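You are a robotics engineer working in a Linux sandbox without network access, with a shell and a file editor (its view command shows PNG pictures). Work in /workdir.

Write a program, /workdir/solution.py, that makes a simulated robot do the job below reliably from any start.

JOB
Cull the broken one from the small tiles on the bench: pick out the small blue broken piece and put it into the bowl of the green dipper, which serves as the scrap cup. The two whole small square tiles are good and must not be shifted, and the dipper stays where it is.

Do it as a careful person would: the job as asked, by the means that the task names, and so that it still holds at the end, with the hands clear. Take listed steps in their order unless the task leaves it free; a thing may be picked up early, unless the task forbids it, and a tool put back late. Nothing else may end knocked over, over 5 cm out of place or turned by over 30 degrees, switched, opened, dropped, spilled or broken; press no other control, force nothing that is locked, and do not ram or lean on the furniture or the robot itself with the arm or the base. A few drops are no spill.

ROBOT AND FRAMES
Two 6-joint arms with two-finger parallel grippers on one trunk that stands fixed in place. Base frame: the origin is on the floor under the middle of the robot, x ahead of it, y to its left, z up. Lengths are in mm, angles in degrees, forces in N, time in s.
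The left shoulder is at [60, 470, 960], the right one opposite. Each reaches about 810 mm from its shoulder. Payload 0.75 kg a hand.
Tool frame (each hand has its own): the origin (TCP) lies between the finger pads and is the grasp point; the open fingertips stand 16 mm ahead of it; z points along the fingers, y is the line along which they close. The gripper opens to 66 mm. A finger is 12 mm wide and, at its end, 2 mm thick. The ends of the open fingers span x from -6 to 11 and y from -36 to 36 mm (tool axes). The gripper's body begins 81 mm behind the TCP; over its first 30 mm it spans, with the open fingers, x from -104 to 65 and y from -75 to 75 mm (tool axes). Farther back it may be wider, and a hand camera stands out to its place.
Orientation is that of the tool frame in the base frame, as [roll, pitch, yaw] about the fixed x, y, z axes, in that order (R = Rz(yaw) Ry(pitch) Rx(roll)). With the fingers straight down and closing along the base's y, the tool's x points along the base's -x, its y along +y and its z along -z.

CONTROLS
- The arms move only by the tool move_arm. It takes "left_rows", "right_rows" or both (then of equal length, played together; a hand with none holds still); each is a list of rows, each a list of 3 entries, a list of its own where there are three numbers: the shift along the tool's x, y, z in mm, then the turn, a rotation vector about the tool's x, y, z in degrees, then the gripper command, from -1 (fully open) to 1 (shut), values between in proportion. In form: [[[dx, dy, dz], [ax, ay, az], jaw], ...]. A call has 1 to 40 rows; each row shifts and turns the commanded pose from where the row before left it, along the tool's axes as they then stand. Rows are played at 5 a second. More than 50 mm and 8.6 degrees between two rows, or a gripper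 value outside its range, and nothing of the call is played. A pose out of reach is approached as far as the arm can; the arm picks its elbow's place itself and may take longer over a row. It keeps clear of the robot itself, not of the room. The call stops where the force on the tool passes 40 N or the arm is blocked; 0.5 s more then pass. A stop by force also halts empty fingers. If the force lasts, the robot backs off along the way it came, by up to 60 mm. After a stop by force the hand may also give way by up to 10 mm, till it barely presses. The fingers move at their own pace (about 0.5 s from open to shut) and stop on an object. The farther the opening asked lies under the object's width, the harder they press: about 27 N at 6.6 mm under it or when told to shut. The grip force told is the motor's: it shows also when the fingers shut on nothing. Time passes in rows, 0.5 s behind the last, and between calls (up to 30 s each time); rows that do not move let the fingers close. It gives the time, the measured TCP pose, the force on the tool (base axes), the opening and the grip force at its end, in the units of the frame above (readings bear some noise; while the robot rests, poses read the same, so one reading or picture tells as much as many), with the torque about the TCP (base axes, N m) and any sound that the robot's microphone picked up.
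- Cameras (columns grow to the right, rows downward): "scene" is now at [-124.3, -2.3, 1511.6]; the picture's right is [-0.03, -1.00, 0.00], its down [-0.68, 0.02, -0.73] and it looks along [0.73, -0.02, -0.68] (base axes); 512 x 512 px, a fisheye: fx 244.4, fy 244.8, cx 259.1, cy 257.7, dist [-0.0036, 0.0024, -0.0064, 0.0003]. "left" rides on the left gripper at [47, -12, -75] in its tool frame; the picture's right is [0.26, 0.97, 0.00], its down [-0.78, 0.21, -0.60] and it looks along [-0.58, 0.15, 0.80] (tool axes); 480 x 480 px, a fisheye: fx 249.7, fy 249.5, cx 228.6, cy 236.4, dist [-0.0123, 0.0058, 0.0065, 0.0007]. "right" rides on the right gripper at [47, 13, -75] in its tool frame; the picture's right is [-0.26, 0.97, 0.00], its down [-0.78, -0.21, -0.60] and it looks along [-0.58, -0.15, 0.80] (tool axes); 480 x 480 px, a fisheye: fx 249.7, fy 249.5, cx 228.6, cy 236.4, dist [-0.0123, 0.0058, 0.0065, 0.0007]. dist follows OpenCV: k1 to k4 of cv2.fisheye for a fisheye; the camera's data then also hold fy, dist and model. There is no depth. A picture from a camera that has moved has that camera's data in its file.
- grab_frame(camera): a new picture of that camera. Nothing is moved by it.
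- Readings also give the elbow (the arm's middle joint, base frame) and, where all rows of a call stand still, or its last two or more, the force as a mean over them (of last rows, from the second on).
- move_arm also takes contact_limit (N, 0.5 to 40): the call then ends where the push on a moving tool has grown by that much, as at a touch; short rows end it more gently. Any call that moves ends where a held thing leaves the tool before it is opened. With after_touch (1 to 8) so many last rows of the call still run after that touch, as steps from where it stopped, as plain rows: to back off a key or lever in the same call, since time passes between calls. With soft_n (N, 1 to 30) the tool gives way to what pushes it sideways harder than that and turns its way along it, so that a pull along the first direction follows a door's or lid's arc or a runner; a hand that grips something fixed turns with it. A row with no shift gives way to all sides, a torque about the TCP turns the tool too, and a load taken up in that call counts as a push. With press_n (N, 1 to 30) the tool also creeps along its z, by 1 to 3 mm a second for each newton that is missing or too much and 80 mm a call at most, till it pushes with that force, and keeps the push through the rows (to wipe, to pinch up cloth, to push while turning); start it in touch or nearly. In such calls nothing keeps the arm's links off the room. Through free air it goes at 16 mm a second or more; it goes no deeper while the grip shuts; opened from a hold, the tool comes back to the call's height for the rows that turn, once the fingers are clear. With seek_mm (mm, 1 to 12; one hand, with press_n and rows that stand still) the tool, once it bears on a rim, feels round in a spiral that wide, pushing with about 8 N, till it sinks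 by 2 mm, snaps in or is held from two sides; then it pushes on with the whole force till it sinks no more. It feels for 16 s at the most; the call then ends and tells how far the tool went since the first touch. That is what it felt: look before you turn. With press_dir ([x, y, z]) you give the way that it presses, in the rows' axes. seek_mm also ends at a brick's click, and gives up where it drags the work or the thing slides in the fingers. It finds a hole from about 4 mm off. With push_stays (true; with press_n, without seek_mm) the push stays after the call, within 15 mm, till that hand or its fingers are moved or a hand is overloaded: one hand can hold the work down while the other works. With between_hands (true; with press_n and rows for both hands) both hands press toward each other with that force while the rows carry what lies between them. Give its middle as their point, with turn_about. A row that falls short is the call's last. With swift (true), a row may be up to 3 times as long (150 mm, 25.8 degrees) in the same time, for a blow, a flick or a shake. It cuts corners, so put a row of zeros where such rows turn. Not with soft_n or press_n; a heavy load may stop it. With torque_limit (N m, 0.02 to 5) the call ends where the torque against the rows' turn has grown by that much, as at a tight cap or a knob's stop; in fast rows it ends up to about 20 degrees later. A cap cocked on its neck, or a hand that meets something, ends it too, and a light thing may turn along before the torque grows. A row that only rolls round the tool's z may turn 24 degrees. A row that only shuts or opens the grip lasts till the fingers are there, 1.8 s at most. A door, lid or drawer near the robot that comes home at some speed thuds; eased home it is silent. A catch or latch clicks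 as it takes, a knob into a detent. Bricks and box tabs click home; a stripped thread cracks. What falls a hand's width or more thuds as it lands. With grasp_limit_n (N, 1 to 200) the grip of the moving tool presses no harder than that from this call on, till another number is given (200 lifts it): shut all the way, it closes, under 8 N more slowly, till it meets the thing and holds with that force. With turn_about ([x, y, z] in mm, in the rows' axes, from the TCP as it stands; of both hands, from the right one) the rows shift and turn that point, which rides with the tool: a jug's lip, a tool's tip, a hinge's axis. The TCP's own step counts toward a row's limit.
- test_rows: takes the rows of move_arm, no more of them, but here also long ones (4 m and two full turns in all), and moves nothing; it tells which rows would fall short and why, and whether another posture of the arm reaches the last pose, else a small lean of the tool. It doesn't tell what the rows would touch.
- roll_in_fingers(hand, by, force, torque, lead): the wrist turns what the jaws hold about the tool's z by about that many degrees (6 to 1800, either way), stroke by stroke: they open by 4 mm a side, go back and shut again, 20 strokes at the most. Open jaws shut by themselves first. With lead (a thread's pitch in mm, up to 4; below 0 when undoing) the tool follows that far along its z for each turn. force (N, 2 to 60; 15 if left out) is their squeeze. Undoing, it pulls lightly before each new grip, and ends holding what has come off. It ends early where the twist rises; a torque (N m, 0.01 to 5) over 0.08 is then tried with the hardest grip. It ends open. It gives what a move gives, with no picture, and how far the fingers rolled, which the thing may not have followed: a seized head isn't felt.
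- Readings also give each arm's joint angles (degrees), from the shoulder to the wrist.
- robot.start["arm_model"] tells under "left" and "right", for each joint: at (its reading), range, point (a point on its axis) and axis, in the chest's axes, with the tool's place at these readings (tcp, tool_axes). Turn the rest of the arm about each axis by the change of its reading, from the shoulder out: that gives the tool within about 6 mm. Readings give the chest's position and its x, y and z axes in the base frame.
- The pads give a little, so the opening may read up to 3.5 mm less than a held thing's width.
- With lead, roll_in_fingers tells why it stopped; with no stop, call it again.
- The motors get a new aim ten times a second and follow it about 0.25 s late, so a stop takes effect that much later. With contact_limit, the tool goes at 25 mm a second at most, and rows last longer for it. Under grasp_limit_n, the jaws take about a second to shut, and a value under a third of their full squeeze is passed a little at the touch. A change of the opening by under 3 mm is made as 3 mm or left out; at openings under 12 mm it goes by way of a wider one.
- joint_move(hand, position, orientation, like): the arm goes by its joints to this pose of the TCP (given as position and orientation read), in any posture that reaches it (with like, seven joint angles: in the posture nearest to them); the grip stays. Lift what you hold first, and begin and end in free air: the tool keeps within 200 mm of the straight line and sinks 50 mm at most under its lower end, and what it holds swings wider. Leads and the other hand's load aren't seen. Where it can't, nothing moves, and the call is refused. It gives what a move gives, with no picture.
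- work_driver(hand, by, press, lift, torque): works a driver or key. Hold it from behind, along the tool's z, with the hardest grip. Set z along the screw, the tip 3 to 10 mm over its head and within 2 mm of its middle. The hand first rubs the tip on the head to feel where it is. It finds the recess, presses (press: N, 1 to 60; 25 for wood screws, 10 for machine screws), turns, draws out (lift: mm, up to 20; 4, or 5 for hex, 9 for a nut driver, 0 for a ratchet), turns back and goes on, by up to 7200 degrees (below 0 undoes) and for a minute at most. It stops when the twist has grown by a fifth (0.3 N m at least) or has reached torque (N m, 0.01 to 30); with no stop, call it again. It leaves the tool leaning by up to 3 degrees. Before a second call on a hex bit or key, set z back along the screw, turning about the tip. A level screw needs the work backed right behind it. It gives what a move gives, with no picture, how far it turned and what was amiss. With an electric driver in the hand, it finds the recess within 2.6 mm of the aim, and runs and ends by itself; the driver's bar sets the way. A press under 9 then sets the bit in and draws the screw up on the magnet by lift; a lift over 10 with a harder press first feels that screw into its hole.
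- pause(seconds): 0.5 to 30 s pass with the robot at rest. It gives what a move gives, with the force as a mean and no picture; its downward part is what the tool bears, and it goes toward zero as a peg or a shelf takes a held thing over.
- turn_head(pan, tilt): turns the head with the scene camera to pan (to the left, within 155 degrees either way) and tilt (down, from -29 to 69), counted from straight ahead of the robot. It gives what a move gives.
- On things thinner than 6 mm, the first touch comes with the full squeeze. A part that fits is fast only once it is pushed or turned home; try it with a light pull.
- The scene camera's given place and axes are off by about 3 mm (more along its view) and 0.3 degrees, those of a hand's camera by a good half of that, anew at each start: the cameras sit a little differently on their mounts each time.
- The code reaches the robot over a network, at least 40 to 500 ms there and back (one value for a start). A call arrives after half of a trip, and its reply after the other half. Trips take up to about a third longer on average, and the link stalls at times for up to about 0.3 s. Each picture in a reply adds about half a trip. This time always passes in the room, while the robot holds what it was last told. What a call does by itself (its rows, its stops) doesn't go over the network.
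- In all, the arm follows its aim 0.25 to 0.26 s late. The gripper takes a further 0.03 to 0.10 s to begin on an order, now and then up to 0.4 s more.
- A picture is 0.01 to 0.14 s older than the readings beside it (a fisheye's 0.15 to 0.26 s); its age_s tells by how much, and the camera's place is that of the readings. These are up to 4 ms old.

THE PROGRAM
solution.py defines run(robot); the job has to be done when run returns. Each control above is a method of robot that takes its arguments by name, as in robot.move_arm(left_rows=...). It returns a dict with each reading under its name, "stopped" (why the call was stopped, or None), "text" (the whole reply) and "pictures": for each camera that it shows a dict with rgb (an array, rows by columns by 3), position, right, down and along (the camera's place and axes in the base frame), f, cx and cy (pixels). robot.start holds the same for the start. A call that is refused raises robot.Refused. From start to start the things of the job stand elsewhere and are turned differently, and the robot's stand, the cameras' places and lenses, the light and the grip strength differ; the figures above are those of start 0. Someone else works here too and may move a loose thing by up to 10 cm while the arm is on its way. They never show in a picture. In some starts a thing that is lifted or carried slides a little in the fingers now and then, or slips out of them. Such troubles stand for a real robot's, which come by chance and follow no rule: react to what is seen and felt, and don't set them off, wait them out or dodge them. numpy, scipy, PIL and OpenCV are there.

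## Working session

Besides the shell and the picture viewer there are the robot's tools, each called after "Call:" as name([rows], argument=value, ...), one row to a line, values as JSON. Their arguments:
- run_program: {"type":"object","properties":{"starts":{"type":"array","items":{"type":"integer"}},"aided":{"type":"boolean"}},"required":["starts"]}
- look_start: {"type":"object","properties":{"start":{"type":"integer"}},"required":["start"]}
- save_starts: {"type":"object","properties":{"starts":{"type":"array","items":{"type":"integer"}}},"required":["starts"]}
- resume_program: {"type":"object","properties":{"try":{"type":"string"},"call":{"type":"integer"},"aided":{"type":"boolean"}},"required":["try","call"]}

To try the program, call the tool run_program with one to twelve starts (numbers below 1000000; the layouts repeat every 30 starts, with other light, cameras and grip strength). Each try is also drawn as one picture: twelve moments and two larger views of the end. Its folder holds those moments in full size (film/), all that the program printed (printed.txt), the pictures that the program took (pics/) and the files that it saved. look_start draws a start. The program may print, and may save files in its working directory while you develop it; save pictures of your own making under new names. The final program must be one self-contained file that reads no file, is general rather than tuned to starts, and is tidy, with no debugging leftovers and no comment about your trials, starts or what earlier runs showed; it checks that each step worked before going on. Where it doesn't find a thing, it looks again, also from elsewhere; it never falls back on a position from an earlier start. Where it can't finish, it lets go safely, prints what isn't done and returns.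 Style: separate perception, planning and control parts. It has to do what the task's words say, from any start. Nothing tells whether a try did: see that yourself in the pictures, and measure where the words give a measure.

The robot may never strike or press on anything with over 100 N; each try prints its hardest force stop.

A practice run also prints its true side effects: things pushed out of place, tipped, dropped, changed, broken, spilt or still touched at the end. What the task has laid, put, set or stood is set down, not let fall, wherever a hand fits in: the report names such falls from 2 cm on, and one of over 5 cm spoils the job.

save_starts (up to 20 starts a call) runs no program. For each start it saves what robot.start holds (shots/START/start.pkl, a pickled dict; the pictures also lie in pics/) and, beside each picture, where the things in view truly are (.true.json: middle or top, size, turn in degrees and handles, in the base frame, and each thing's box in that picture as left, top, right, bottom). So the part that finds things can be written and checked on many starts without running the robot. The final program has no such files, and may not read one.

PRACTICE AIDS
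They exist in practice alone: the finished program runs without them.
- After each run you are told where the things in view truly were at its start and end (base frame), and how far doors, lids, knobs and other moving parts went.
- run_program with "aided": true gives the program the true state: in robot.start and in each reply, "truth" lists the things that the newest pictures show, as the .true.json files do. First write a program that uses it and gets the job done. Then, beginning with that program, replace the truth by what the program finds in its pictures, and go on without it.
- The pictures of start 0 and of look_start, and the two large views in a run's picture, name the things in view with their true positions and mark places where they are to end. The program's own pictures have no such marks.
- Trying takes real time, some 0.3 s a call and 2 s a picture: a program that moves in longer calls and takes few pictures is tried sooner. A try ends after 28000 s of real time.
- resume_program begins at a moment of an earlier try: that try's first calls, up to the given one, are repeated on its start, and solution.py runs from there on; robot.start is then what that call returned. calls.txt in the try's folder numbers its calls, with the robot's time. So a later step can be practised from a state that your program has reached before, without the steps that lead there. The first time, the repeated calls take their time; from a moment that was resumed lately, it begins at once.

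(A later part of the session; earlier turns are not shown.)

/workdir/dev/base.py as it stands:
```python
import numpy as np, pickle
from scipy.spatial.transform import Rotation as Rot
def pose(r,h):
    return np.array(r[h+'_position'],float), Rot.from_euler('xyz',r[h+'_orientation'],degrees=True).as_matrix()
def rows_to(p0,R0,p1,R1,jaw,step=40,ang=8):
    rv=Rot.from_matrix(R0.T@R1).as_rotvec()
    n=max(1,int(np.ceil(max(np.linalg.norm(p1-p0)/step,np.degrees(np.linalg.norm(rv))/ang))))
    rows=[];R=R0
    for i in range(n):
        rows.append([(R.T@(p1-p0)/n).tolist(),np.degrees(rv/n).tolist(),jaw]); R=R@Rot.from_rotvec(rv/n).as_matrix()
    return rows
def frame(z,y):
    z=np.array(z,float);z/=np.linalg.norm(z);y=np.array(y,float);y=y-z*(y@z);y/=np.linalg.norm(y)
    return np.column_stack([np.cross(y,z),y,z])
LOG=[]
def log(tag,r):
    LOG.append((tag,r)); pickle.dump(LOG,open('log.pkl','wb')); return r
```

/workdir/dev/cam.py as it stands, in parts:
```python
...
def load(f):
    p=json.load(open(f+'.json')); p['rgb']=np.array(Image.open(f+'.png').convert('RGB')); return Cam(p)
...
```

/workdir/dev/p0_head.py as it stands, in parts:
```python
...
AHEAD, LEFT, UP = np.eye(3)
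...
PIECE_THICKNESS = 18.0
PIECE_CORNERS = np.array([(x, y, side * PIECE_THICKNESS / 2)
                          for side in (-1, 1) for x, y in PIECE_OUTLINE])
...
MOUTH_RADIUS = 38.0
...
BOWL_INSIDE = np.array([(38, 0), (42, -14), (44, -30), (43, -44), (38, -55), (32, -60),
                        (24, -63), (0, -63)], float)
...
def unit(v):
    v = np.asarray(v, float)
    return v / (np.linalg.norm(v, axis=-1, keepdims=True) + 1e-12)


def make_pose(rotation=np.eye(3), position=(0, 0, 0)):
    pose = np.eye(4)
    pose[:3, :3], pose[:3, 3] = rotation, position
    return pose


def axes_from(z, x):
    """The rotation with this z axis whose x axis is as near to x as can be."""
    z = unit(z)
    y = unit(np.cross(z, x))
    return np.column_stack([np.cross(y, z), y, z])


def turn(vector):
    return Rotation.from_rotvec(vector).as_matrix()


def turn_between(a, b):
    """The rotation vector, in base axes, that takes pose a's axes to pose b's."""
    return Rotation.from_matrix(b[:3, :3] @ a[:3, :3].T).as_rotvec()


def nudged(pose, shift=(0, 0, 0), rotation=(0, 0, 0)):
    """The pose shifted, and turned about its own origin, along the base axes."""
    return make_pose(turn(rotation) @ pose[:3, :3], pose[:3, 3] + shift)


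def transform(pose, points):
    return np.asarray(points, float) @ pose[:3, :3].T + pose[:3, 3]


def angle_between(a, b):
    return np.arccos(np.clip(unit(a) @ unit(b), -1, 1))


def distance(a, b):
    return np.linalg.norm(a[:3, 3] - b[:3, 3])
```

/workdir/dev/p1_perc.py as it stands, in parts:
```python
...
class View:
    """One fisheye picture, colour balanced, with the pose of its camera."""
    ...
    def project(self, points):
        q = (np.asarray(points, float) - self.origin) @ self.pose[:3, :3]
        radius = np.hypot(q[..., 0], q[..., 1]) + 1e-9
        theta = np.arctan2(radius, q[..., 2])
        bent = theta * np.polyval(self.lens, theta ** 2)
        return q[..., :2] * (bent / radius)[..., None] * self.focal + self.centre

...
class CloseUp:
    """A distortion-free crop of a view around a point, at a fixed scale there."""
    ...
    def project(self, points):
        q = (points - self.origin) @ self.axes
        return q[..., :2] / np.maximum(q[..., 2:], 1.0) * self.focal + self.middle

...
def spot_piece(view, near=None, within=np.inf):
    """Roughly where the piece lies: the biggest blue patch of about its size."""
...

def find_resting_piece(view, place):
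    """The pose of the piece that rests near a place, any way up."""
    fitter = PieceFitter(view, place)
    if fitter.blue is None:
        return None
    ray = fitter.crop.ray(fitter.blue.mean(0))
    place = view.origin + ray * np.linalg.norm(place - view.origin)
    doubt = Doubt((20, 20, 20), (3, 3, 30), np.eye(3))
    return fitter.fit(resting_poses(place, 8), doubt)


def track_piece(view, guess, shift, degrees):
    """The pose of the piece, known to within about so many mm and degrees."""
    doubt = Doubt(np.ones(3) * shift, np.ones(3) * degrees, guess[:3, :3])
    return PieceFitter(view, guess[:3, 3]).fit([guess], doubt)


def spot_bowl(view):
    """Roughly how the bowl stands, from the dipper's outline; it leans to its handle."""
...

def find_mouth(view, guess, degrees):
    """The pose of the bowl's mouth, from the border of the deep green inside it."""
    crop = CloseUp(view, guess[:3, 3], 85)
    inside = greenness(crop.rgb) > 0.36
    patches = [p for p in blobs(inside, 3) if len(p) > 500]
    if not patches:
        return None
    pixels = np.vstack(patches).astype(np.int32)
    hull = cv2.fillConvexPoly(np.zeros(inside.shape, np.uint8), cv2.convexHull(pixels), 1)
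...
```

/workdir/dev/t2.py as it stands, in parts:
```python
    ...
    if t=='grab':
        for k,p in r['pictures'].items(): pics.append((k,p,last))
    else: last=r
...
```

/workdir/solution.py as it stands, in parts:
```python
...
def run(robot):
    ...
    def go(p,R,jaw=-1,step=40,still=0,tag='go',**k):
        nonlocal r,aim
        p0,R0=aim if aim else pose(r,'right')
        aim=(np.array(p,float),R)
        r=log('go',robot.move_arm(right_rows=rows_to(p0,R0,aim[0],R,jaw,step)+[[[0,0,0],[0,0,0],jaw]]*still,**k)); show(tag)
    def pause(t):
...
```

View /workdir/v.png

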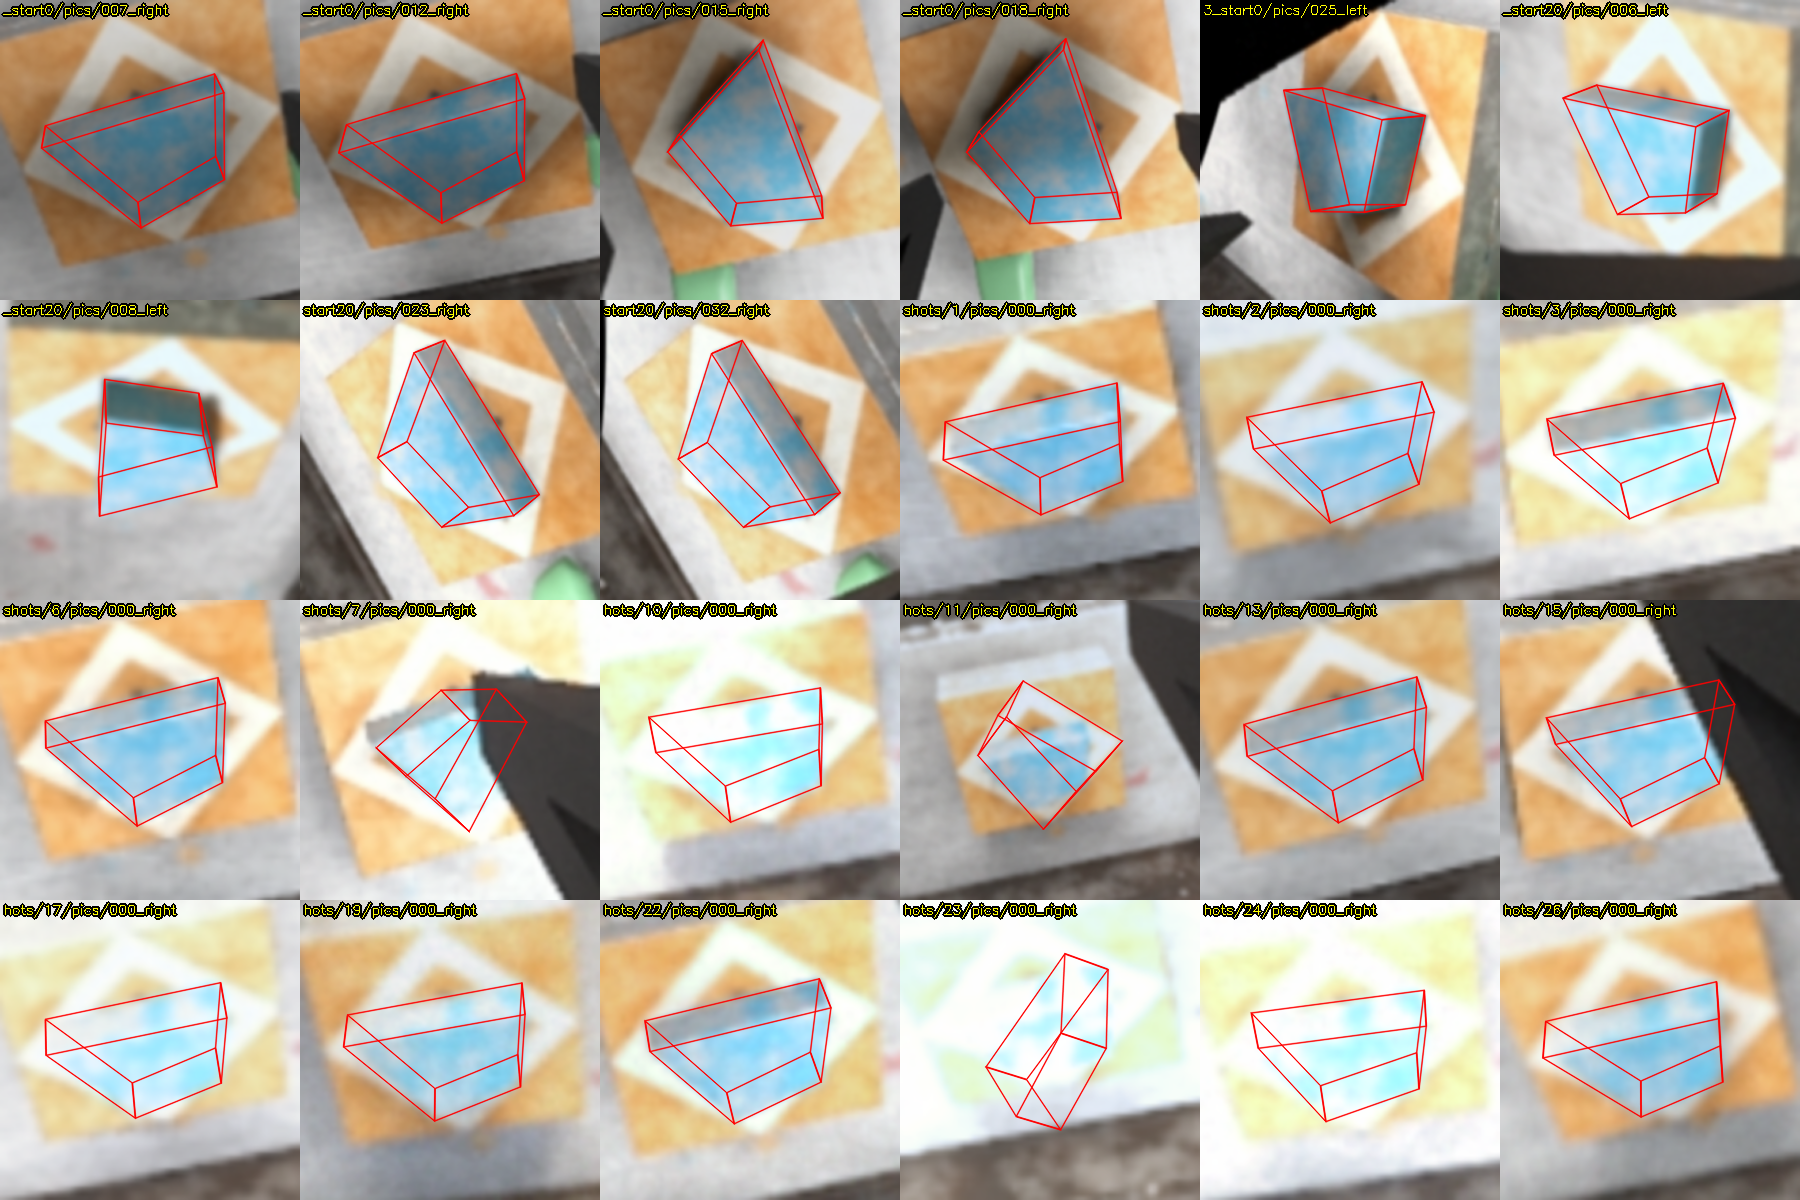

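```bash
cd /workdir/dev; cat > p2_plan.py <<'E'
# ----------------------------------------------------------------------------------
# Planning
# ----------------------------------------------------------------------------------

FULL_OPENING = 66.0
RELEASE_PLAY = 9.0
FINGER_TIP = 16.0
PAD_X = 3.0
TRAVEL_Z = 1040.0
HANDOVER_Z = 995.0


class Kinematics:
    """Tells how comfortably an arm, elbow up, reaches a pose of its tool."""

    def __init__(self, model, chest):
        shoulder, elbow, wrist = np.array(model["point"])[[1, 3, 5]]
        self.shoulder = shoulder + chest
        self.side = np.sign(shoulder[1])
        self.upper = np.linalg.norm(elbow - shoulder)
        self.fore = np.linalg.norm(wrist - elbow)
        self.hand = np.linalg.norm(model["tcp"] - wrist)

    def posture(self, tool):
        """Reach to spare in mm, and the wrist's twist, bend and roll in degrees."""
        to_wrist = tool[:3, 3] - self.hand * tool[:3, 2] - self.shoulder
        span = np.linalg.norm(to_wrist)
        across = unit(np.cross(UP, to_wrist))
        cosine = (span ** 2 + self.fore ** 2 - self.upper ** 2) / (2 * span * self.fore)
        forearm = turn(across * np.arccos(np.clip(cosine, -1, 1))) @ unit(to_wrist)
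        hinge = unit(np.cross(forearm, tool[:3, 2]))
        twist = np.arctan2(np.cross(across, hinge) @ forearm, across @ hinge)
        roll = np.arctan2(np.cross(hinge, tool[:3, 1]) @ tool[:3, 2], hinge @ tool[:3, 1])
        bend = angle_between(forearm, tool[:3, 2])
        return (self.upper + self.fore - span, *np.degrees([twist, bend, roll]))

    def strain(self, tool):
        """Zero for a pose well within reach, growing with what it lacks."""
        spare, twist, bend, roll = self.posture(tool)
        return np.maximum([18 - spare, abs(twist) - 75, 25 - bend, bend - 118,
                           abs(roll) - 155], 0).sum()

    def turning_points(self, start, goal):
        """Poses on the way that keep the wrist from rolling through its end stop."""
        first, last = self.posture(start)[3], self.posture(goal)[3]
        if abs(last - first) < 120:
            return []
        z = unit(start[:3, 2] + goal[:3, 2])
        middle = make_pose(axes_from(z, start[:3, 0]), (start[:3, 3] + goal[:3, 3]) / 2)
        roll = np.radians((first + last) / 2 - self.posture(middle)[3])
        return [nudged(middle, rotation=z * roll)]

    def parking_pose(self):
        return make_pose(axes_from(-UP, -AHEAD), (280, 270 * self.side, 1140))


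def backed_off(tool, gap):
    return nudged(tool, -gap * tool[:3, 2])


def finger_points(opening, length=66.0):
    """Points along the edges of both fingers, in the tool frame."""
    back = np.arange(0, length, 3.0)
    thickness = np.minimum(2 + 0.38 * back, 22)
    return np.vstack([np.column_stack([PAD_X + edge * (6 + 0.22 * back),
                                       side * (opening / 2 + outer * thickness),
                                       FINGER_TIP - back])
                      for side in (-1, 1) for edge in (-1, 1) for outer in (0, 1)])


def piece_points():
    """Points along the edges of the piece, in its own frame."""
    pairs = [(i + face, (i + 1) % 4 + face) for i in range(4) for face in (0, 4)]
    return np.vstack([np.linspace(PIECE_CORNERS[a], PIECE_CORNERS[b], 10) for a, b in pairs])


def edge_grip(face, camera_side, lean):
    """A tool pose in the piece's frame: across the long side and the blunt corner."""
    z = np.array([-np.sin(lean), 0, -face * np.cos(lean)])
    rotation = axes_from(z, AHEAD * camera_side)
    tips = np.array([9.0, 4.2, face * (4.5 + 6 * abs(np.sin(lean)) - PIECE_THICKNESS / 2)])
    return make_pose(rotation, tips - rotation @ (PAD_X, 0, FINGER_TIP - 2 * abs(np.sin(lean))))


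def face_grip(camera_side):
    """A tool pose in the piece's frame: on both faces, the sharp corner pointing ahead."""
    rotation = axes_from(AHEAD, LEFT * camera_side)
    return make_pose(rotation, (0, 2, 0) - rotation @ (PAD_X, 0, FINGER_TIP))


def plan_pick(kinematics, piece):
    """The cost and the grip (in the piece's frame) for lifting the piece by its edges."""
    face = np.sign(piece[2, 2])
    options = []
    for camera_side in (-1, 1):
        for lean in np.radians(np.arange(-40, 41, 5)):
            grip = edge_grip(face, camera_side, lean)
            # The hand's wide body leans a little away from the things behind the piece.
            away = np.radians(6) * piece[0, 1]
            pivot = make_pose(position=transform(grip, (PAD_X, 0, FINGER_TIP)))
            swing = make_pose(turn(AHEAD * -face * away * -1))
            grip = pivot @ swing @ np.linalg.inv(pivot) @ grip
            tool = piece @ grip
            strain = kinematics.strain(tool) + kinematics.strain(backed_off(tool, 30))
            roll = abs(kinematics.posture(tool)[3])
            options.append((5 * strain + abs(np.degrees(lean) - 5) + roll / 10, grip))
    return min(options, key=lambda option: option[0])


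def plan_handover(giver, taker, held, x):
    """The giving tool's pose and the taking grip (in the piece's frame)."""
    options = []
    for y in np.arange(-60, 61, 20):
        for slope in np.radians([35, 40, 45, 50]):
            for pitch in np.radians([5, 15, 25]):
                along = turn(-LEFT * pitch) @ (0, -taker.side * np.cos(slope), -np.sin(slope))
                below = turn(-LEFT * pitch) @ (0, taker.side * np.sin(slope), -np.cos(slope))
                normal = below * np.sign(held[2, 2])
                piece = make_pose(axes_from(normal, along), (x, y, HANDOVER_Z))
                giving = piece @ np.linalg.inv(held)
                grip = face_grip(np.sign(piece[0, 1]))
                strain = (giver.strain(giving) + taker.strain(piece @ grip)
                          + taker.strain(backed_off(piece @ grip, 40)))
                cost = 5 * strain + 30 * abs(slope - np.radians(42)) + 20 * pitch + 0.05 * y * taker.side
                options.append((cost, giving, grip))
    return min(options, key=lambda option: option[0])[1:]


def bowl_clearance(points):
    """The room between the bowl's wall and points (in its frame) lowered into it."""
    radius, depth = np.hypot(points[:, 0], points[:, 1]), points[:, 2]
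    beside = MOUTH_RADIUS - radius
    return np.where(depth > 0, np.hypot(beside, depth), beside).min()


def floor_gap(points):
    """How far points (in the bowl's frame) are above its floor."""
    radius, depth = BOWL_INSIDE[:1:-1].T
    return (points[:, 2] - np.interp(np.hypot(points[:, 0], points[:, 1]), radius, depth)).min()


def plan_lowering(kinematics, bowl, held, opening, rotation=None):
    """The tool pose at which to let go in the bowl, and how far the piece is then off the floor."""
    piece = transform(held, piece_points())
    hull = np.vstack([piece, finger_points(opening + RELEASE_PLAY)])
    to_bowl = np.linalg.inv(bowl)
    free = rotation is None

    def tool_at(x):
        axes = rotation
        if free:
            axes = axes_from(bowl[:3, :3] @ (x[3] / 50, x[4] / 50, -1), AHEAD)
        tool = make_pose(axes, transform(bowl, (x[0], x[1], -30)) - axes @ held[:3, 3])
        gap = floor_gap(transform(to_bowl @ tool, piece))
        return nudged(tool, bowl[:3, 2] * (abs(x[2]) - gap))

    def cost(x):
        tool = tool_at(x)
        room = bowl_clearance(transform(to_bowl @ tool, hull))
        value = 0.4 * abs(x[2]) - room + 3 * max(5 - room, 0)
        if free:
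            value += kinematics.strain(tool) + kinematics.strain(nudged(tool, bowl[:3, 2] * 50))
            value += 6 * angle_between(tool[:3, 2], -UP) ** 2
        return value

    size = 5 if free else 3
    best = min((minimize(cost, x, method="Nelder-Mead", options={
        "initial_simplex": x + np.vstack([np.zeros(size), 8 * np.eye(size)]), "xatol": 0.2, "fatol": 0.05})
        for x in (np.zeros(size), -8 * np.ones(size))), key=lambda result: result.fun)
    tool = tool_at(best.x)
    return tool, abs(best.x[2]), bowl_clearance(transform(to_bowl @ tool, hull))


E
cat > p3_ctrl.py <<'E'
# ----------------------------------------------------------------------------------
# Control
# ----------------------------------------------------------------------------------

class Setback(Exception):
    """A step did not work; the job is taken up again from a fresh look."""


class Arm:
    """One arm: remembers what it was told, reads where it got to."""

    def __init__(self, robot, name):
        self.robot, self.name = robot, name
        self.kinematics = Kinematics(robot.start["arm_model"][name], robot.start["chest position"])
        self._read(robot.start)
        self.aim = self.pose.copy()
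        self.jaw = -1.0
        self.held = None  # the piece's pose in the tool frame

    def _read(self, reply):
        angles = reply[self.name + "_orientation"]
        self.pose = make_pose(Rotation.from_euler("xyz", angles, degrees=True).as_matrix(),
                              reply[self.name + "_position"])
        self.opening = reply[self.name + "_width"]

    def _play(self, rows):
        for first in range(0, len(rows), 40):
            reply = self.robot.move_arm(**{self.name + "_rows": rows[first:first + 40]})
            self._read(reply)
            if reply["stopped"]:
                self.aim = self.pose.copy()
                raise Setback(f"the {self.name} arm was stopped: {reply['stopped']}")

    def _still(self, count):
        return [[[0, 0, 0], [0, 0, 0], self.jaw]] * count

    def move(self, *goals, pace=30.0):
        """Go through these poses in straight lines, at most pace mm a row, and come to rest."""
        rows = []
        for goal in goals:
            for stop in self.kinematics.turning_points(self.aim, goal) + [goal]:
                start, swing = self.aim, turn_between(self.aim, stop)
                count = max(distance(start, stop) / pace, np.degrees(np.linalg.norm(swing)) / 6.5)
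                share = np.linspace(0, 1, int(np.ceil(1.25 * count)) + 2)[1:]
                for s in share - 0.25 * np.sin(2 * np.pi * share) / (2 * np.pi):
                    pose = nudged(start, (stop - start)[:3, 3] * s, swing * s)
                    step = np.linalg.inv(self.aim) @ pose
                    turned = Rotation.from_matrix(step[:3, :3]).as_rotvec(degrees=True)
                    rows.append([step[:3, 3].tolist(), turned.tolist(), self.jaw])
                    self.aim = pose
        self._play(rows + self._still(1))

    def creep(self, goal, pace=8.0, tolerance=1.5):
        """Go to a nearby pose slowly, allowing for the way the soft joints trail their aim."""
        for _ in range(3):
            self.move(nudged(self.aim, (goal - self.pose)[:3, 3], turn_between(self.pose, goal)), pace=pace)
            if distance(self.pose, goal) < tolerance:
                break

    def set_opening(self, opening):
        self.jaw = float(np.clip(1 - 2 * opening / FULL_OPENING, -1, 1))
        self._play(self._still(3))

    def look(self):
        reply = self.robot.grab_frame(camera=self.name)
        return View(reply["pictures"][self.name])

    def park(self):
        self.move(self.kinematics.parking_pose(), pace=38)


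class Job:
    def __init__(self, robot):
        self.robot = robot
        self.left, self.right = Arm(robot, "left"), Arm(robot, "right")

    def scene(self):
        return View(self.robot.grab_frame(camera="scene")["pictures"]["scene"])

    def run(self):
        self.right.park()
        self.left.park()
        self.robot.turn_head(pan=0, tilt=45)
        view = self.scene()
        place, bowl = spot_piece(view), spot_bowl(view)
        print('survey', place, bowl[:3, 3], bowl[:3, 2])
        giver, taker = self.right, self.left

        tool = make_pose(axes_from((0.2, 0.15, -1), -LEFT), place + (-15, -10, 80))
        giver.move(nudged(tool, (-30, 0, 70)), tool)
        seen = find_resting_piece(giver.look(), place)
        _, grip = plan_pick(giver.kinematics, seen.pose)
        for gap in (45, 20, 0):
            giver.creep(backed_off(seen.pose @ grip, gap))
            seen = track_piece(giver.look(), seen.pose, 6, 4)
            print('pick off', gap, (np.linalg.inv(seen.pose @ grip) @ giver.pose)[:3, 3].round(1), seen.pose[:3, 3].round(1))
        giver.set_opening(0)
        print('width', giver.opening)
        giver.held = np.linalg.inv(grip)
        giver.move(nudged(giver.pose, (-12, 0, 50)), pace=10)
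        seen = track_piece(giver.look(), giver.pose @ giver.held, 4, 5)
        giver.held = np.linalg.inv(giver.pose) @ seen.pose
        giving, grip = plan_handover(giver.kinematics, taker.kinematics, giver.held, place[0] - 15)
        giver.move(nudged(giver.aim, (-10, 0, 45)), giving, pace=20)
        seen = track_piece(giver.look(), giver.pose @ giver.held, 4, 5)
        giver.held = np.linalg.inv(giver.pose) @ seen.pose
        piece = seen.pose
        above = piece[:3, 2] * np.sign(piece[2, 2])
        first = nudged(backed_off(piece @ grip, 85), above * 50)
        taker.move(make_pose(first[:3, :3], (350, 130, 1140)), first)
        seen = track_piece(taker.look(), piece, 14, 5)
        print('handover offset', (seen.pose - piece)[:3, 3].round(1), np.degrees(turn_between(piece, seen.pose)).round(1))
        for gap in (60, 35, 0):
            taker.creep(backed_off(seen.pose @ grip, gap), pace=12)
            seen = track_piece(taker.look(), seen.pose, 5, 3)
            print('take off', gap, (np.linalg.inv(seen.pose @ grip) @ taker.pose)[:3, 3].round(1), seen.pose[:3, 3].round(1))
        giver.look()
        taker.set_opening(0)
        print('width', taker.opening)
        taker.held = np.linalg.inv(grip)
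        giver.set_opening(FULL_OPENING)
        giver.move(backed_off(giver.pose, 70), pace=15)
        seen = track_piece(taker.look(), taker.pose @ taker.held, 3, 4)
        taker.held = np.linalg.inv(taker.pose) @ seen.pose
        goal, fall, room = plan_lowering(taker.kinematics, bowl, taker.held, PIECE_THICKNESS)
        print('plan', goal[:3, 3].round(), goal[:3, 2].round(2), fall, room, taker.kinematics.posture(goal))
        taker.move(nudged(goal, bowl[:3, 2] * 110), pace=20)
        for gap in (75, 35, 3):
            view = taker.look()
            bowl = find_mouth(view, bowl, 8).pose
            seen = track_piece(view, taker.pose @ taker.held, 2, 3)
            taker.held = np.linalg.inv(taker.pose) @ seen.pose
            goal, fall, room = plan_lowering(taker.kinematics, bowl, taker.held, PIECE_THICKNESS, None if gap > 70 else taker.pose[:3, :3])
            print('plan', gap, goal[:3, 3].round(1), goal[:3, 2].round(2), fall, room, bowl[:3, 3].round(1), bowl[:3, 2].round(2), taker.held[:3, 3].round(1))
            taker.creep(nudged(goal, bowl[:3, 2] * gap))
        find_mouth(taker.look(), bowl, 8)
        giver.look()
        taker.set_opening(PIECE_THICKNESS + RELEASE_PLAY)
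        find_mouth(taker.look(), bowl, 8)
        taker.move(nudged(taker.pose, bowl[:3, 2] * 90), pace=8)
        taker.set_opening(FULL_OPENING)
        find_mouth(taker.look(), bowl, 8)
        taker.move(nudged(taker.aim, (-60, 0, 80)))
        self.scene()


def run(robot):
    Job(robot).run()
E
sed -i 's/swing = make_pose(turn(AHEAD \* -face \* away \* -1))/swing = make_pose(turn(AHEAD * face * away))/' p2_plan.py
cat > shim.py <<'E'


# ---- development shim ----
import pickle as _pk, traceback as _tb
from PIL import Image as _Im
_LOG=[]; _IMS=[]; _N=[0]; _FITS=[]
def _draw(view,place,pieces=(),mouths=(),text='',reach=75,size=300):
    c=CloseUp(view,np.array(place,float),reach); im=(255*np.clip(c.rgb/255,0,1)**.85).astype(np.uint8); k=size/im.shape[0]
    im=cv2.resize(im,(size,size),interpolation=cv2.INTER_CUBIC)
    P=lambda X:(((c.project(X)+.5)*k-.5)*16).astype(np.int32)
    for T,col in zip(pieces,[(255,0,0),(255,255,0)]):
        if T is None: continue
        q=P(transform(T,PIECE_CORNERS))
        cv2.polylines(im,[q[:4],q[4:]]+[q[[i,i+4]] for i in range(4)],True,col,1,cv2.LINE_AA,4)
    a=np.linspace(0,6.283,60)
    for T,col in zip(mouths,[(255,0,255),(255,255,0)]):
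        if T is None: continue
        cv2.polylines(im,[P(transform(T,np.c_[np.cos(a),np.sin(a),0*a]*MOUTH_RADIUS)),P(transform(T,[[0,0,0],[0,0,-63]]))],True,col,1,cv2.LINE_AA,4)
    cv2.putText(im,text,(3,14),0,.45,(0,0,0),3);cv2.putText(im,text,(3,14),0,.45,(255,255,0),1)
    return im
def _wrap(name,kind):
    f=globals()[name]
    def g(view,guess,*a,**k):
        r=f(view,guess,*a,**k); pl=guess if guess.ndim==1 else guess[:3,3]
        T=None if r is None else r.pose; q=-1 if r is None else r.quality
        _FITS.append((name,view.tag,guess,a,T,q))
        print(f'   [{view.tag}] {name} q={q:.2f}',None if T is None else (T[:3,3].round(1),(T[:3,3]-pl).round(1)),'' if T is None or guess.ndim==1 else np.degrees(turn_between(guess,T)).round(1))
        _IMS.append(_draw(view,pl if T is None else T[:3,3],**{kind:[T]},text=f'{view.tag} {name[:10]} {q:.2f}',reach=55 if kind=='pieces' else 70))
        return r
    globals()[name]=g
_wrap('find_resting_piece','pieces');_wrap('track_piece','pieces');_wrap('find_mouth','mouths')
_vi=View.__init__
def _vinit(s,p): _vi(s,p); s.tag=p.get('tag','?')
View.__init__=_vinit
class _Spy:
    def __init__(s,r): s._r=r; s.start=r.start; s.Refused=r.Refused
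    def __getattr__(s,n):
        f=getattr(s._r,n)
        def g(**k):
            r=f(**k); _N[0]+=1
            for c,p in r.get('pictures',{}).items(): p['tag']=f'{_N[0]}{c[0]}'
            _LOG.append((n,k,r))
            if n=='move_arm':
                for h in('left','right'):
                    if h+'_rows' in k: print(f' {_N[0]} t={r["clock"]} {h} n={len(k[h+"_rows"])}',r[h+'_position'],'F',r[h+'_force'],'w',r[h+'_width'],r[h+'_finger_force'],'q',np.round(r[h+'_joint angles']).astype(int)[[0,1,3,4,5,6]],r['stopped'] or '',{a:b for a,b in r.items() if 'sound' in a or 'heard' in a} or '')
            return r
        return g
_run=run
def run(robot):
    try: _run(_Spy(robot))
    except Exception: print(_tb.format_exc()); raise
    finally:
        _pk.dump((robot.start,_LOG,_FITS),open('log.pkl','wb'))
        if _IMS:
            ims=_IMS+[np.zeros_like(_IMS[0])]*(-len(_IMS)%6)
            _Im.fromarray(np.vstack([np.hstack(ims[i:i+6]) for i in range(0,len(ims),6)])).save('fits.png')
E
cat > build.sh <<'E'
cd /workdir/dev; cat p0_head.py p1_perc.py p2_plan.py p3_ctrl.py > S.py
if [ "$1" = final ]; then cp S.py ../solution.py; else cat S.py shim.py > ../solution.py; fi
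E
sh build.sh; cat > t5.py <<'E'
import S,pickle,numpy as np,json,glob,time
from base import pose
np.set_printoptions(suppress=True,precision=2,linewidth=200)
st=pickle.load(open('../shots/0/start.pkl','rb'))
K={h:S.Kinematics(st['arm_model'][h],st['chest position']) for h in('left','right')}
for t,r in pickle.load(open('../runs/004_start20/log.pkl','rb'))[::4]:
    if t=='go':
        for h in K: p,R=pose(r,h); print(h,np.array(K[h].posture(S.make_pose(R,p))),r[h+'_joint angles'][4:])
for s in [0,2,7,13,16,17,21,23,25,26,28]:
    th={t['name']:t for f in glob.glob(f'../shots/{s}/pics/*.true.json') for t in json.load(open(f))['things']}
    P=S.make_pose(S.axes_from(S.UP,[.058,-.998,0]),np.array(th['broken tile piece']['centre'])+[-2,2,0])
    c,g=S.plan_pick(K['right'],P); T=P@g; print(s,'pick',round(c),T[:3,3],T[:3,2],T[:3,0],np.array(K['right'].posture(T)), S.transform(T,S.finger_points(66))[:,2].min())
    G,g2=S.plan_handover(K['right'],K['left'],np.linalg.inv(g),P[0,3]-15); L=G@np.linalg.inv(g)@g2
    print('   give',G[:3,3],G[:3,2],np.array(K['right'].posture(G)),'take',L[:3,2],L[:3,0],np.array(K['left'].posture(L)))
    d=th['green dipper'];yaw=np.radians(d['yaw']);t=np.radians(d['tilt']);h=np.array([np.cos(yaw),np.sin(yaw),0]); n=h*np.sin(t)+[0,0,np.cos(t)]
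    C=np.array(d['centre'])-49.5*(h*np.cos(t)-[0,0,np.sin(t)])+33*n; B=S.make_pose(S.axes_from(n,S.AHEAD),C)
    t0=time.time();T,f,room=S.plan_lowering(K['left'],B,np.linalg.inv(g2),18); print('   low',C,n,T[:3,3],T[:3,2],round(f,1),round(room,1),np.array(K['left'].posture(T)),round(time.time()-t0,2))
E
python3 t5.py
```

```text
left [158.7  -26.66  56.44  58.39] [26.6, 56.4, -58.4]
right [73.07  0.01 88.23 52.45] [0.0, 88.3, 52.4]
left [159.99 -26.72  56.14  58.36] [26.7, 56.3, -58.4]
right [ 73.2   -0.08  87.66 -37.44] [-0.1, 87.8, -37.5]
0 pick 6 [ 503.93 -138.23  902.96] [ 0.1   0.09 -0.99] [ 0.07 -0.99 -0.09] [ 60.18   0.98  71.19 -57.41] 882.6768508494545
   give [488.22 -53.68 998.44] [ 0.16  0.76 -0.63] [102.28  49.88  45.57 -83.28] take [ 0.06 -0.71 -0.7 ] [ 1.   -0.    0.09] [ 29.42 -34.75  59.97 150.46]
   low [555.    51.26 919.55] [-0.03 -0.36  0.93] [-668.05  645.22 1136.92] [-1.    0.01 -0.07] 30.0 1278.6 [ 18.02  63.71  19.23 -75.63] 0.5
2 pick 11 [ 554.01 -138.6   903.39] [ 0.09  0.18 -0.98] [ 0.08 -0.98 -0.17] [ 29.05   6.12  75.99 -62.96] 882.5113122106426
   give [538.38  24.88 996.46] [ 0.15  0.86 -0.49] [ 36.89  56.35  47.64 -81.16] take [ 0.07 -0.64 -0.76] [1.   0.   0.09] [ 25.42 -32.89  69.15 154.78]
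   low [541.62  69.04 919.55] [0.06 0.35 0.93] [538.59  65.53 910.36] [ 0.11 -0.35 -0.93] 0.3 7.9 [ 23.37 -13.69  70.34 145.43] 0.23
7 pick 6 [ 453.93 -187.23  902.96] [ 0.1   0.09 -0.99] [ 0.07 -0.99 -0.09] [126.73   1.25  61.2  -58.9 ] 882.6768508494545
   give [438.22 -73.68 998.44] [ 0.16  0.76 -0.63] [151.66  54.12  40.99 -88.47] take [ 0.06 -0.71 -0.7 ] [ 1.   -0.    0.09] [ 50.6  -33.88  52.91 148.61]
   low [476.72  31.17 919.55] [-0.21 -0.29  0.93] [468.32  26.03 915.38] [ 0.46  0.05 -0.89] 8.5 7.0 [ 36.95  24.98  70.83 119.97] 0.24
13 pick 6 [ 503.93 -188.23  902.96] [ 0.1   0.09 -0.99] [ 0.07 -0.99 -0.09] [ 87.25   1.69  66.65 -62.35] 882.6768508494545
   give [488.22 -53.68 998.44] [ 0.16  0.76 -0.63] [102.28  49.88  45.57 -83.28] take [ 0.06 -0.71 -0.7 ] [ 1.   -0.    0.09] [ 29.42 -34.75  59.97 150.46]
   low [525.74  33.89 919.55] [-0.26 -0.25  0.93] [511.77  31.38 929.15] [ 0.53 -0.02 -0.85] 22.4 11.6 [ 33.11  26.32  65.12 121.08] 0.23
16 pick 6 [ 503.93 -138.23  902.96] [ 0.1   0.09 -0.99] [ 0.07 -0.99 -0.09] [ 60.18   0.98  71.19 -57.41] 882.6768508494545
   give [488.22 -53.68 998.44] [ 0.16  0.76 -0.63] [102.28  49.88  45.57 -83.28] take [ 0.06 -0.71 -0.7 ] [ 1.   -0.    0.09] [ 29.42 -34.75  59.97 150.46]
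   low [551.97 106.86 919.55] [-0.06 -0.35  0.93] [537.5   98.12 955.19] [ 0.56  0.12 -0.82] 47.4 22.5 [ 43.41  31.77  68.34 127.56] 0.2
17 pick 6 [ 503.93 -138.23  902.96] [ 0.1   0.09 -0.99] [ 0.07 -0.99 -0.09] [ 60.18   0.98  71.19 -57.41] 882.6768508494545
   give [488.22 -53.68 998.44] [ 0.16  0.76 -0.63] [102.28  49.88  45.57 -83.28] take [ 0.06 -0.71 -0.7 ] [ 1.   -0.    0.09] [ 29.42 -34.75  59.97 150.46]
   low [528.9   72.79 919.55] [-0.09  0.35  0.93] [527.98  69.39 910.93] [ 0.14 -0.35 -0.93] 2.4 9.6 [ 38.95 -12.56  64.31 145.19] 0.08
21 pick 6 [ 453.93 -187.23  902.96] [ 0.1   0.09 -0.99] [ 0.07 -0.99 -0.09] [126.73   1.25  61.2  -58.9 ] 882.6768508494545
   give [438.22 -73.68 998.44] [ 0.16  0.76 -0.63] [151.66  54.12  40.99 -88.47] take [ 0.06 -0.71 -0.7 ] [ 1.   -0.    0.09] [ 50.6  -33.88  52.91 148.61]
   low [424.41 -28.2  919.55] [0.04 0.36 0.93] [422.62 -32.32 909.25] [ 0.03 -0.36 -0.93] 0.1 8.8 [ 30.49 -13.19  68.11 132.55] 0.16
23 pick 11 [ 554.01 -138.6   903.39] [ 0.09  0.18 -0.98] [ 0.08 -0.98 -0.17] [ 29.05   6.12  75.99 -62.96] 882.5113122106426
   give [538.38  24.88 996.46] [ 0.15  0.86 -0.49] [ 36.89  56.35  47.64 -81.16] take [ 0.07 -0.64 -0.76] [1.   0.   0.09] [ 25.42 -32.89  69.15 154.78]
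   low [532.7  112.4  919.55] [ 0.36 -0.02  0.93] [532.76 116.95 954.33] [ 0.23 -0.23 -0.94] 43.7 20.6 [ 49.56  -3.28  66.73 143.43] 0.25
25 pick 11 [ 554.01 -138.6   903.39] [ 0.09  0.18 -0.98] [ 0.08 -0.98 -0.17] [ 29.05   6.12  75.99 -62.96] 882.5113122106426
   give [538.38  24.88 996.46] [ 0.15  0.86 -0.49] [ 36.89  56.35  47.64 -81.16] take [ 0.07 -0.64 -0.76] [1.   0.   0.09] [ 25.42 -32.89  69.15 154.78]
   low [555.46  14.28 919.22] [-0.53 -0.03  0.85] [552.25  11.06 913.93] [ 0.59 -0.11 -0.8 ] 7.9 10.3 [ 18.18  25.8   59.71 120.41] 0.19
26 pick 6 [ 503.93 -137.23  902.96] [ 0.1   0.09 -0.99] [ 0.07 -0.99 -0.09] [ 59.61   0.97  71.29 -57.32] 882.6768508494545
   give [488.22 -53.68 998.44] [ 0.16  0.76 -0.63] [102.28  49.88  45.57 -83.28] take [ 0.06 -0.71 -0.7 ] [ 1.   -0.    0.09] [ 29.42 -34.75  59.97 150.46]
   low [483.   137.39 919.55] [ 0.   -0.36  0.93] [478.2  136.28 909.55] [ 0.12  0.2  -0.97] 1.0 7.1 [ 43.71  13.35  85.84 135.85] 0.17
28 pick 11 [ 554.01 -139.6   903.39] [ 0.09  0.18 -0.98] [ 0.08 -0.98 -0.17] [ 29.56   6.14  75.85 -63.07] 882.5113122106426
   give [538.38  24.88 996.46] [ 0.15  0.86 -0.49] [ 36.89  56.35  47.64 -81.16] take [ 0.07 -0.64 -0.76] [1.   0.   0.09] [ 25.42 -32.89  69.15 154.78]
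   low [578.01  55.55 919.55] [-0.24 -0.27  0.93] [556.67  55.35 963.88] [ 0.64 -0.05 -0.77] 56.5 24.8 [ 34.83  30.63  59.26 121.6 ] 0.16
```

```bash
cd /workdir/dev; python3 - <<'E'
s=open('p2_plan.py').read()
s=s.replace("value = 0.4 * abs(x[2]) - room + 3 * max(5 - room, 0)","value = abs(x[2]) - min(room, 12) + 5 * max(5 - room, 0)")
s=s.replace("""    beside = MOUTH_RADIUS - radius
    return np.where(depth > 0, np.hypot(beside, depth), beside).min()""","""    beside = MOUTH_RADIUS - radius
    over_lip = np.hypot(beside, depth) * np.sign(beside + depth)
    return np.where(depth > 0, over_lip, beside).min()""")
a=s.index("def edge_grip"); b=s.index("def face_grip")
s=s[:a]+'''def edge_grip(face, camera_side, lean, slant):
    """A tool pose in the piece's frame: across the long side and the blunt corner."""
    z = np.array([-np.sin(lean), 0, -face * np.cos(lean)])
    rotation = turn(AHEAD * face * slant) @ axes_from(z, AHEAD * camera_side)
    grip = make_pose(rotation, (9.0, 4.2, 0) - rotation @ (PAD_X, 0, FINGER_TIP - 6))
    lowest = (transform(grip, finger_points(FULL_OPENING))[:, 2] * face).min()
    return nudged(grip, UP * face * (2.5 - PIECE_THICKNESS / 2 - lowest))


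'''+s[b:]
a=s.index("            grip = edge_grip(face"); b=s.index("            tool = piece @ grip")
s=s[:a]+'''            # The slant keeps the hand's wide body off the things behind the piece.
            grip = edge_grip(face, camera_side, lean, np.radians(5) * piece[0, 1])
'''+s[b:]
open('p2_plan.py','w').write(s)
E
sh build.sh; python3 t5.py | grep -v give
```

```text
left [158.7  -26.66  56.44  58.39] [26.6, 56.4, -58.4]
right [73.07  0.01 88.23 52.45] [0.0, 88.3, 52.4]
left [159.99 -26.72  56.14  58.36] [26.7, 56.3, -58.4]
right [ 73.2   -0.08  87.66 -37.44] [-0.1, 87.8, -37.5]
0 pick 6 [ 504.7  -137.68  904.21] [ 0.08  0.09 -0.99] [ 0.07 -0.99 -0.09] [ 56.06   1.56  73.01 -57.69] 884.5000000000065
   low [555.    51.26 919.55] [-0.03 -0.36  0.93] [543.67  43.89 938.04] [ 0.74  0.06 -0.67] 35.2 12.0 [ 41.8   46.24  59.15 112.51] 0.22
2 pick 11 [ 554.74 -137.58  904.8 ] [ 0.08  0.18 -0.98] [ 0.07 -0.98 -0.17] [ 24.59   6.56  78.38 -62.84] 884.5000000000066
   low [541.62  69.04 919.55] [0.06 0.35 0.93] [537.66  65.35 910.14] [ 0.1  -0.36 -0.93] 0.0 7.4 [ 23.32 -13.99  70.57 145.56] 0.09
7 pick 6 [ 454.7  -186.68  904.21] [ 0.08  0.09 -0.99] [ 0.07 -0.99 -0.09] [122.56   1.85  62.76 -59.31] 884.5000000000065
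   low [476.72  31.17 919.55] [-0.21 -0.29  0.93] [470.4   25.66 910.51] [ 0.46  0.05 -0.89] 3.6 5.0 [ 36.34  25.04  70.53 119.98] 0.11
13 pick 6 [ 504.7  -187.68  904.21] [ 0.08  0.09 -0.99] [ 0.07 -0.99 -0.09] [ 82.99   2.2   68.38 -62.61] 884.5000000000065
   low [525.74  33.89 919.55] [-0.26 -0.25  0.93] [520.08  29.94 913.26] [ 0.59  0.03 -0.81] 5.6 5.0 [ 31.33  32.37  64.45 118.79] 0.12
16 pick 6 [ 504.7  -137.68  904.21] [ 0.08  0.09 -0.99] [ 0.07 -0.99 -0.09] [ 56.06   1.56  73.01 -57.69] 884.5000000000065
   low [551.97 106.86 919.55] [-0.06 -0.35  0.93] [542.01  99.59 915.73] [ 0.47  0.09 -0.88] 9.0 5.0 [ 40.62  25.58  67.46 129.57] 0.13
17 pick 6 [ 504.7  -137.68  904.21] [ 0.08  0.09 -0.99] [ 0.07 -0.99 -0.09] [ 56.06   1.56  73.01 -57.69] 884.5000000000065
   low [528.9   72.79 919.55] [-0.09  0.35  0.93] [528.75  68.76 909.  ] [ 0.16 -0.35 -0.92] 0.0 8.8 [ 41.42 -11.47  62.49 144.55] 0.09
21 pick 6 [ 454.7  -186.68  904.21] [ 0.08  0.09 -0.99] [ 0.07 -0.99 -0.09] [122.56   1.85  62.76 -59.31] 884.5000000000065
   low [424.41 -28.2  919.55] [0.04 0.36 0.93] [422.66 -32.05 909.07] [ 0.03 -0.35 -0.93] 0.0 8.8 [ 29.98 -12.45  68.42 132.08] 0.11
23 pick 11 [ 554.74 -137.58  904.8 ] [ 0.08  0.18 -0.98] [ 0.07 -0.98 -0.17] [ 24.59   6.56  78.38 -62.84] 884.5000000000066
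   low [532.7  112.4  919.55] [ 0.36 -0.02  0.93] [522.74 106.31 924.7 ] [ 0.2  -0.17 -0.97] 12.0 5.0 [ 46.88  -0.65  68.25 141.19] 0.2
25 pick 11 [ 554.74 -137.58  904.8 ] [ 0.08  0.18 -0.98] [ 0.07 -0.98 -0.17] [ 24.59   6.56  78.38 -62.84] 884.5000000000066
   low [555.46  14.28 919.22] [-0.53 -0.03  0.85] [557.74   8.85 907.56] [ 0.57 -0.15 -0.81] 0.1 7.0 [ 18.28  22.3   57.23 121.17] 0.13
26 pick 6 [ 504.7  -136.68  904.21] [ 0.08  0.09 -0.99] [ 0.07 -0.99 -0.09] [ 55.49   1.55  73.12 -57.59] 884.5000000000065
   low [483.   137.39 919.55] [ 0.   -0.36  0.93] [478.06 135.51 907.76] [ 0.08  0.16 -0.98] 0.0 6.5 [ 43.35   9.95  85.6  137.01] 0.14
28 pick 11 [ 554.74 -138.58  904.8 ] [ 0.08  0.18 -0.98] [ 0.07 -0.98 -0.17] [ 25.1    6.58  78.24 -62.94] 884.5000000000066
   low [578.01  55.55 919.55] [-0.24 -0.27  0.93] [567.06  46.43 916.16] [ 0.65 -0.02 -0.76] 11.7 5.0 [ 31.02  34.49  56.9  118.74] 0.23
```

Call:
run_program(starts=[20])

```text
start 20: the program crashed; ended at 99 s after 59 calls; force stops 1, the hardest at 40 N; side effects: basin beige is still touched; picture: runs/006_start20/film.png
truly, at the start (base frame, mm): broken tile piece middle [503.0, -133.0, 891.0], turned -90.0 degrees; green dipper middle [488.0, 25.0, 871.0], turned -74.0 degrees; small diamond tile middle [500.0, -130.0, 874.0], turned -90.0 degrees; small flower tile middle [500.0, -130.0, 858.0], turned -90.0 degrees; stirring stick middle [610.0, -197.0, 1006.0], turned -115.0 degrees; ladle middle [481.0, 381.0, 973.0], turned 99.0 degrees
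truly, at the end (base frame, mm): broken tile piece middle [538.0, -35.0, 859.0], turned 160.0 degrees; green dipper middle [505.0, 56.0, 871.0], turned -100.0 degrees; stirring stick middle [610.0, -197.0, 1006.0], turned -115.0 degrees; small diamond tile middle [500.0, -131.0, 874.0], turned -90.0 degrees; small flower tile middle [500.0, -130.0, 858.0], turned -90.0 degrees; ladle middle [424.0, 445.0, 975.0], turned 71.0 degrees; grey rag middle [699.0, -264.0, 1017.0], turned -120.0 degrees; round wooden lid middle [750.0, -170.0, 986.0], turned -90.0 degrees; rusty corner iron middle [758.0, -45.0, 1016.0], turned -78.0 degrees; slurry basin middle [508.0, 480.0, 965.0], turned -108.0 degrees; upturned steel tray middle [788.0, -85.0, 912.0], turned -90.0 degrees; pink pot middle [850.0, -227.0, 1073.0], turned -90.0 degrees; grey bottle middle [774.0, 197.0, 1008.0], turned -176.0 degrees; wooden lath middle [535.0, -490.0, 858.0], turned -102.0 degrees; lid middle [768.0, 342.0, 1007.0], turned -176.0 degrees
] F [6.6, -6.4, -4.9] w 0.0 26.0 q [  38   38   66   29   71 -154]  
   [55l] find_mouth q=0.33 (array([506.4,  86. , 913.3]), array([ 37. ,   7.1, -10.6])) [  1.5 -11.8  -3.9]
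 57 t=90.6 left n=3 [434.5, 63.8, 905.9] F [10.6, -9.0, -3.1] w 27.0 0.0 q [  38   38   66   29   71 -154]  
   [58l] find_mouth q=0.46 (array([499.9,  84.2, 911.3]), array([ 30.5,   5.3, -12.6])) [  2.4 -15.4  -5.1]
 59 t=99.3 left n=40 [376.9, 227.4, 1014.2] F [-4.7, -2.9, -8.7] w 27.0 0.0 q [  21    1  105   38   69 -167] stopped in row 38 (left hand): the force on the tool passed its limit at 40 N (the readings are from after the stop); the commanded pose is now the measured one 
Traceback (most recent call last):
  File "solution.py", line 761, in run
    try: _run(_Spy(robot))
         ~~~~^^^^^^^^^^^^^
  File "solution.py", line 711, in run
    Job(robot).run()
    ~~~~~~~~~~~~~~^^
  File "solution.py", line 703, in run
    taker.move(nudged(taker.pose, bowl[:3, 2] * 90), pace=8)
    ~~~~~~~~~~^^^^^^^^^^^^^^^^^^^^^^^^^^^^^^^^^^^^^^^^^^^^^^
  File "solution.py", line 614, in move
    self._play(rows + self._still(1))
    ~~~~~~~~~~^^^^^^^^^^^^^^^^^^^^^^^
  File "solution.py", line 595, in _play
    raise Setback(f"the {self.name} arm was stopped: {reply['stopped']}")
<run_path>.Setback: the left arm was stopped: stopped in row 38 (left hand): the force on the tool passed its limit at 40 N (the readings are from after the stop); the commanded pose is now the measured one

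Traceback (most recent call last):
  File "solution.py", line 761, in run
    try: _run(_Spy(robot))
         ~~~~^^^^^^^^^^^^^
  File "solution.py", line 711, in run
    Job(robot).run()
    ~~~~~~~~~~~~~~^^
  File "solution.py", line 703, in run
    taker.move(nudged(taker.pose, bowl[:3, 2] * 90), pace=8)
    ~~~~~~~~~~^^^^^^^^^^^^^^^^^^^^^^^^^^^^^^^^^^^^^^^^^^^^^^
  File "solution.py", line 614, in move
    self._play(rows + self._still(1))
    ~~~~~~~~~~^^^^^^^^^^^^^^^^^^^^^^^
  File "solution.py", line 595, in _play
    raise Setback(f"the {self.name} arm was stopped: {reply['stopped']}")
<run_path>.Setback: the left arm was stopped: stopped in row 38 (left hand): the force on the tool passed its limit at 40 N (the readings are from after the stop); the commanded pose is now the measured one
```

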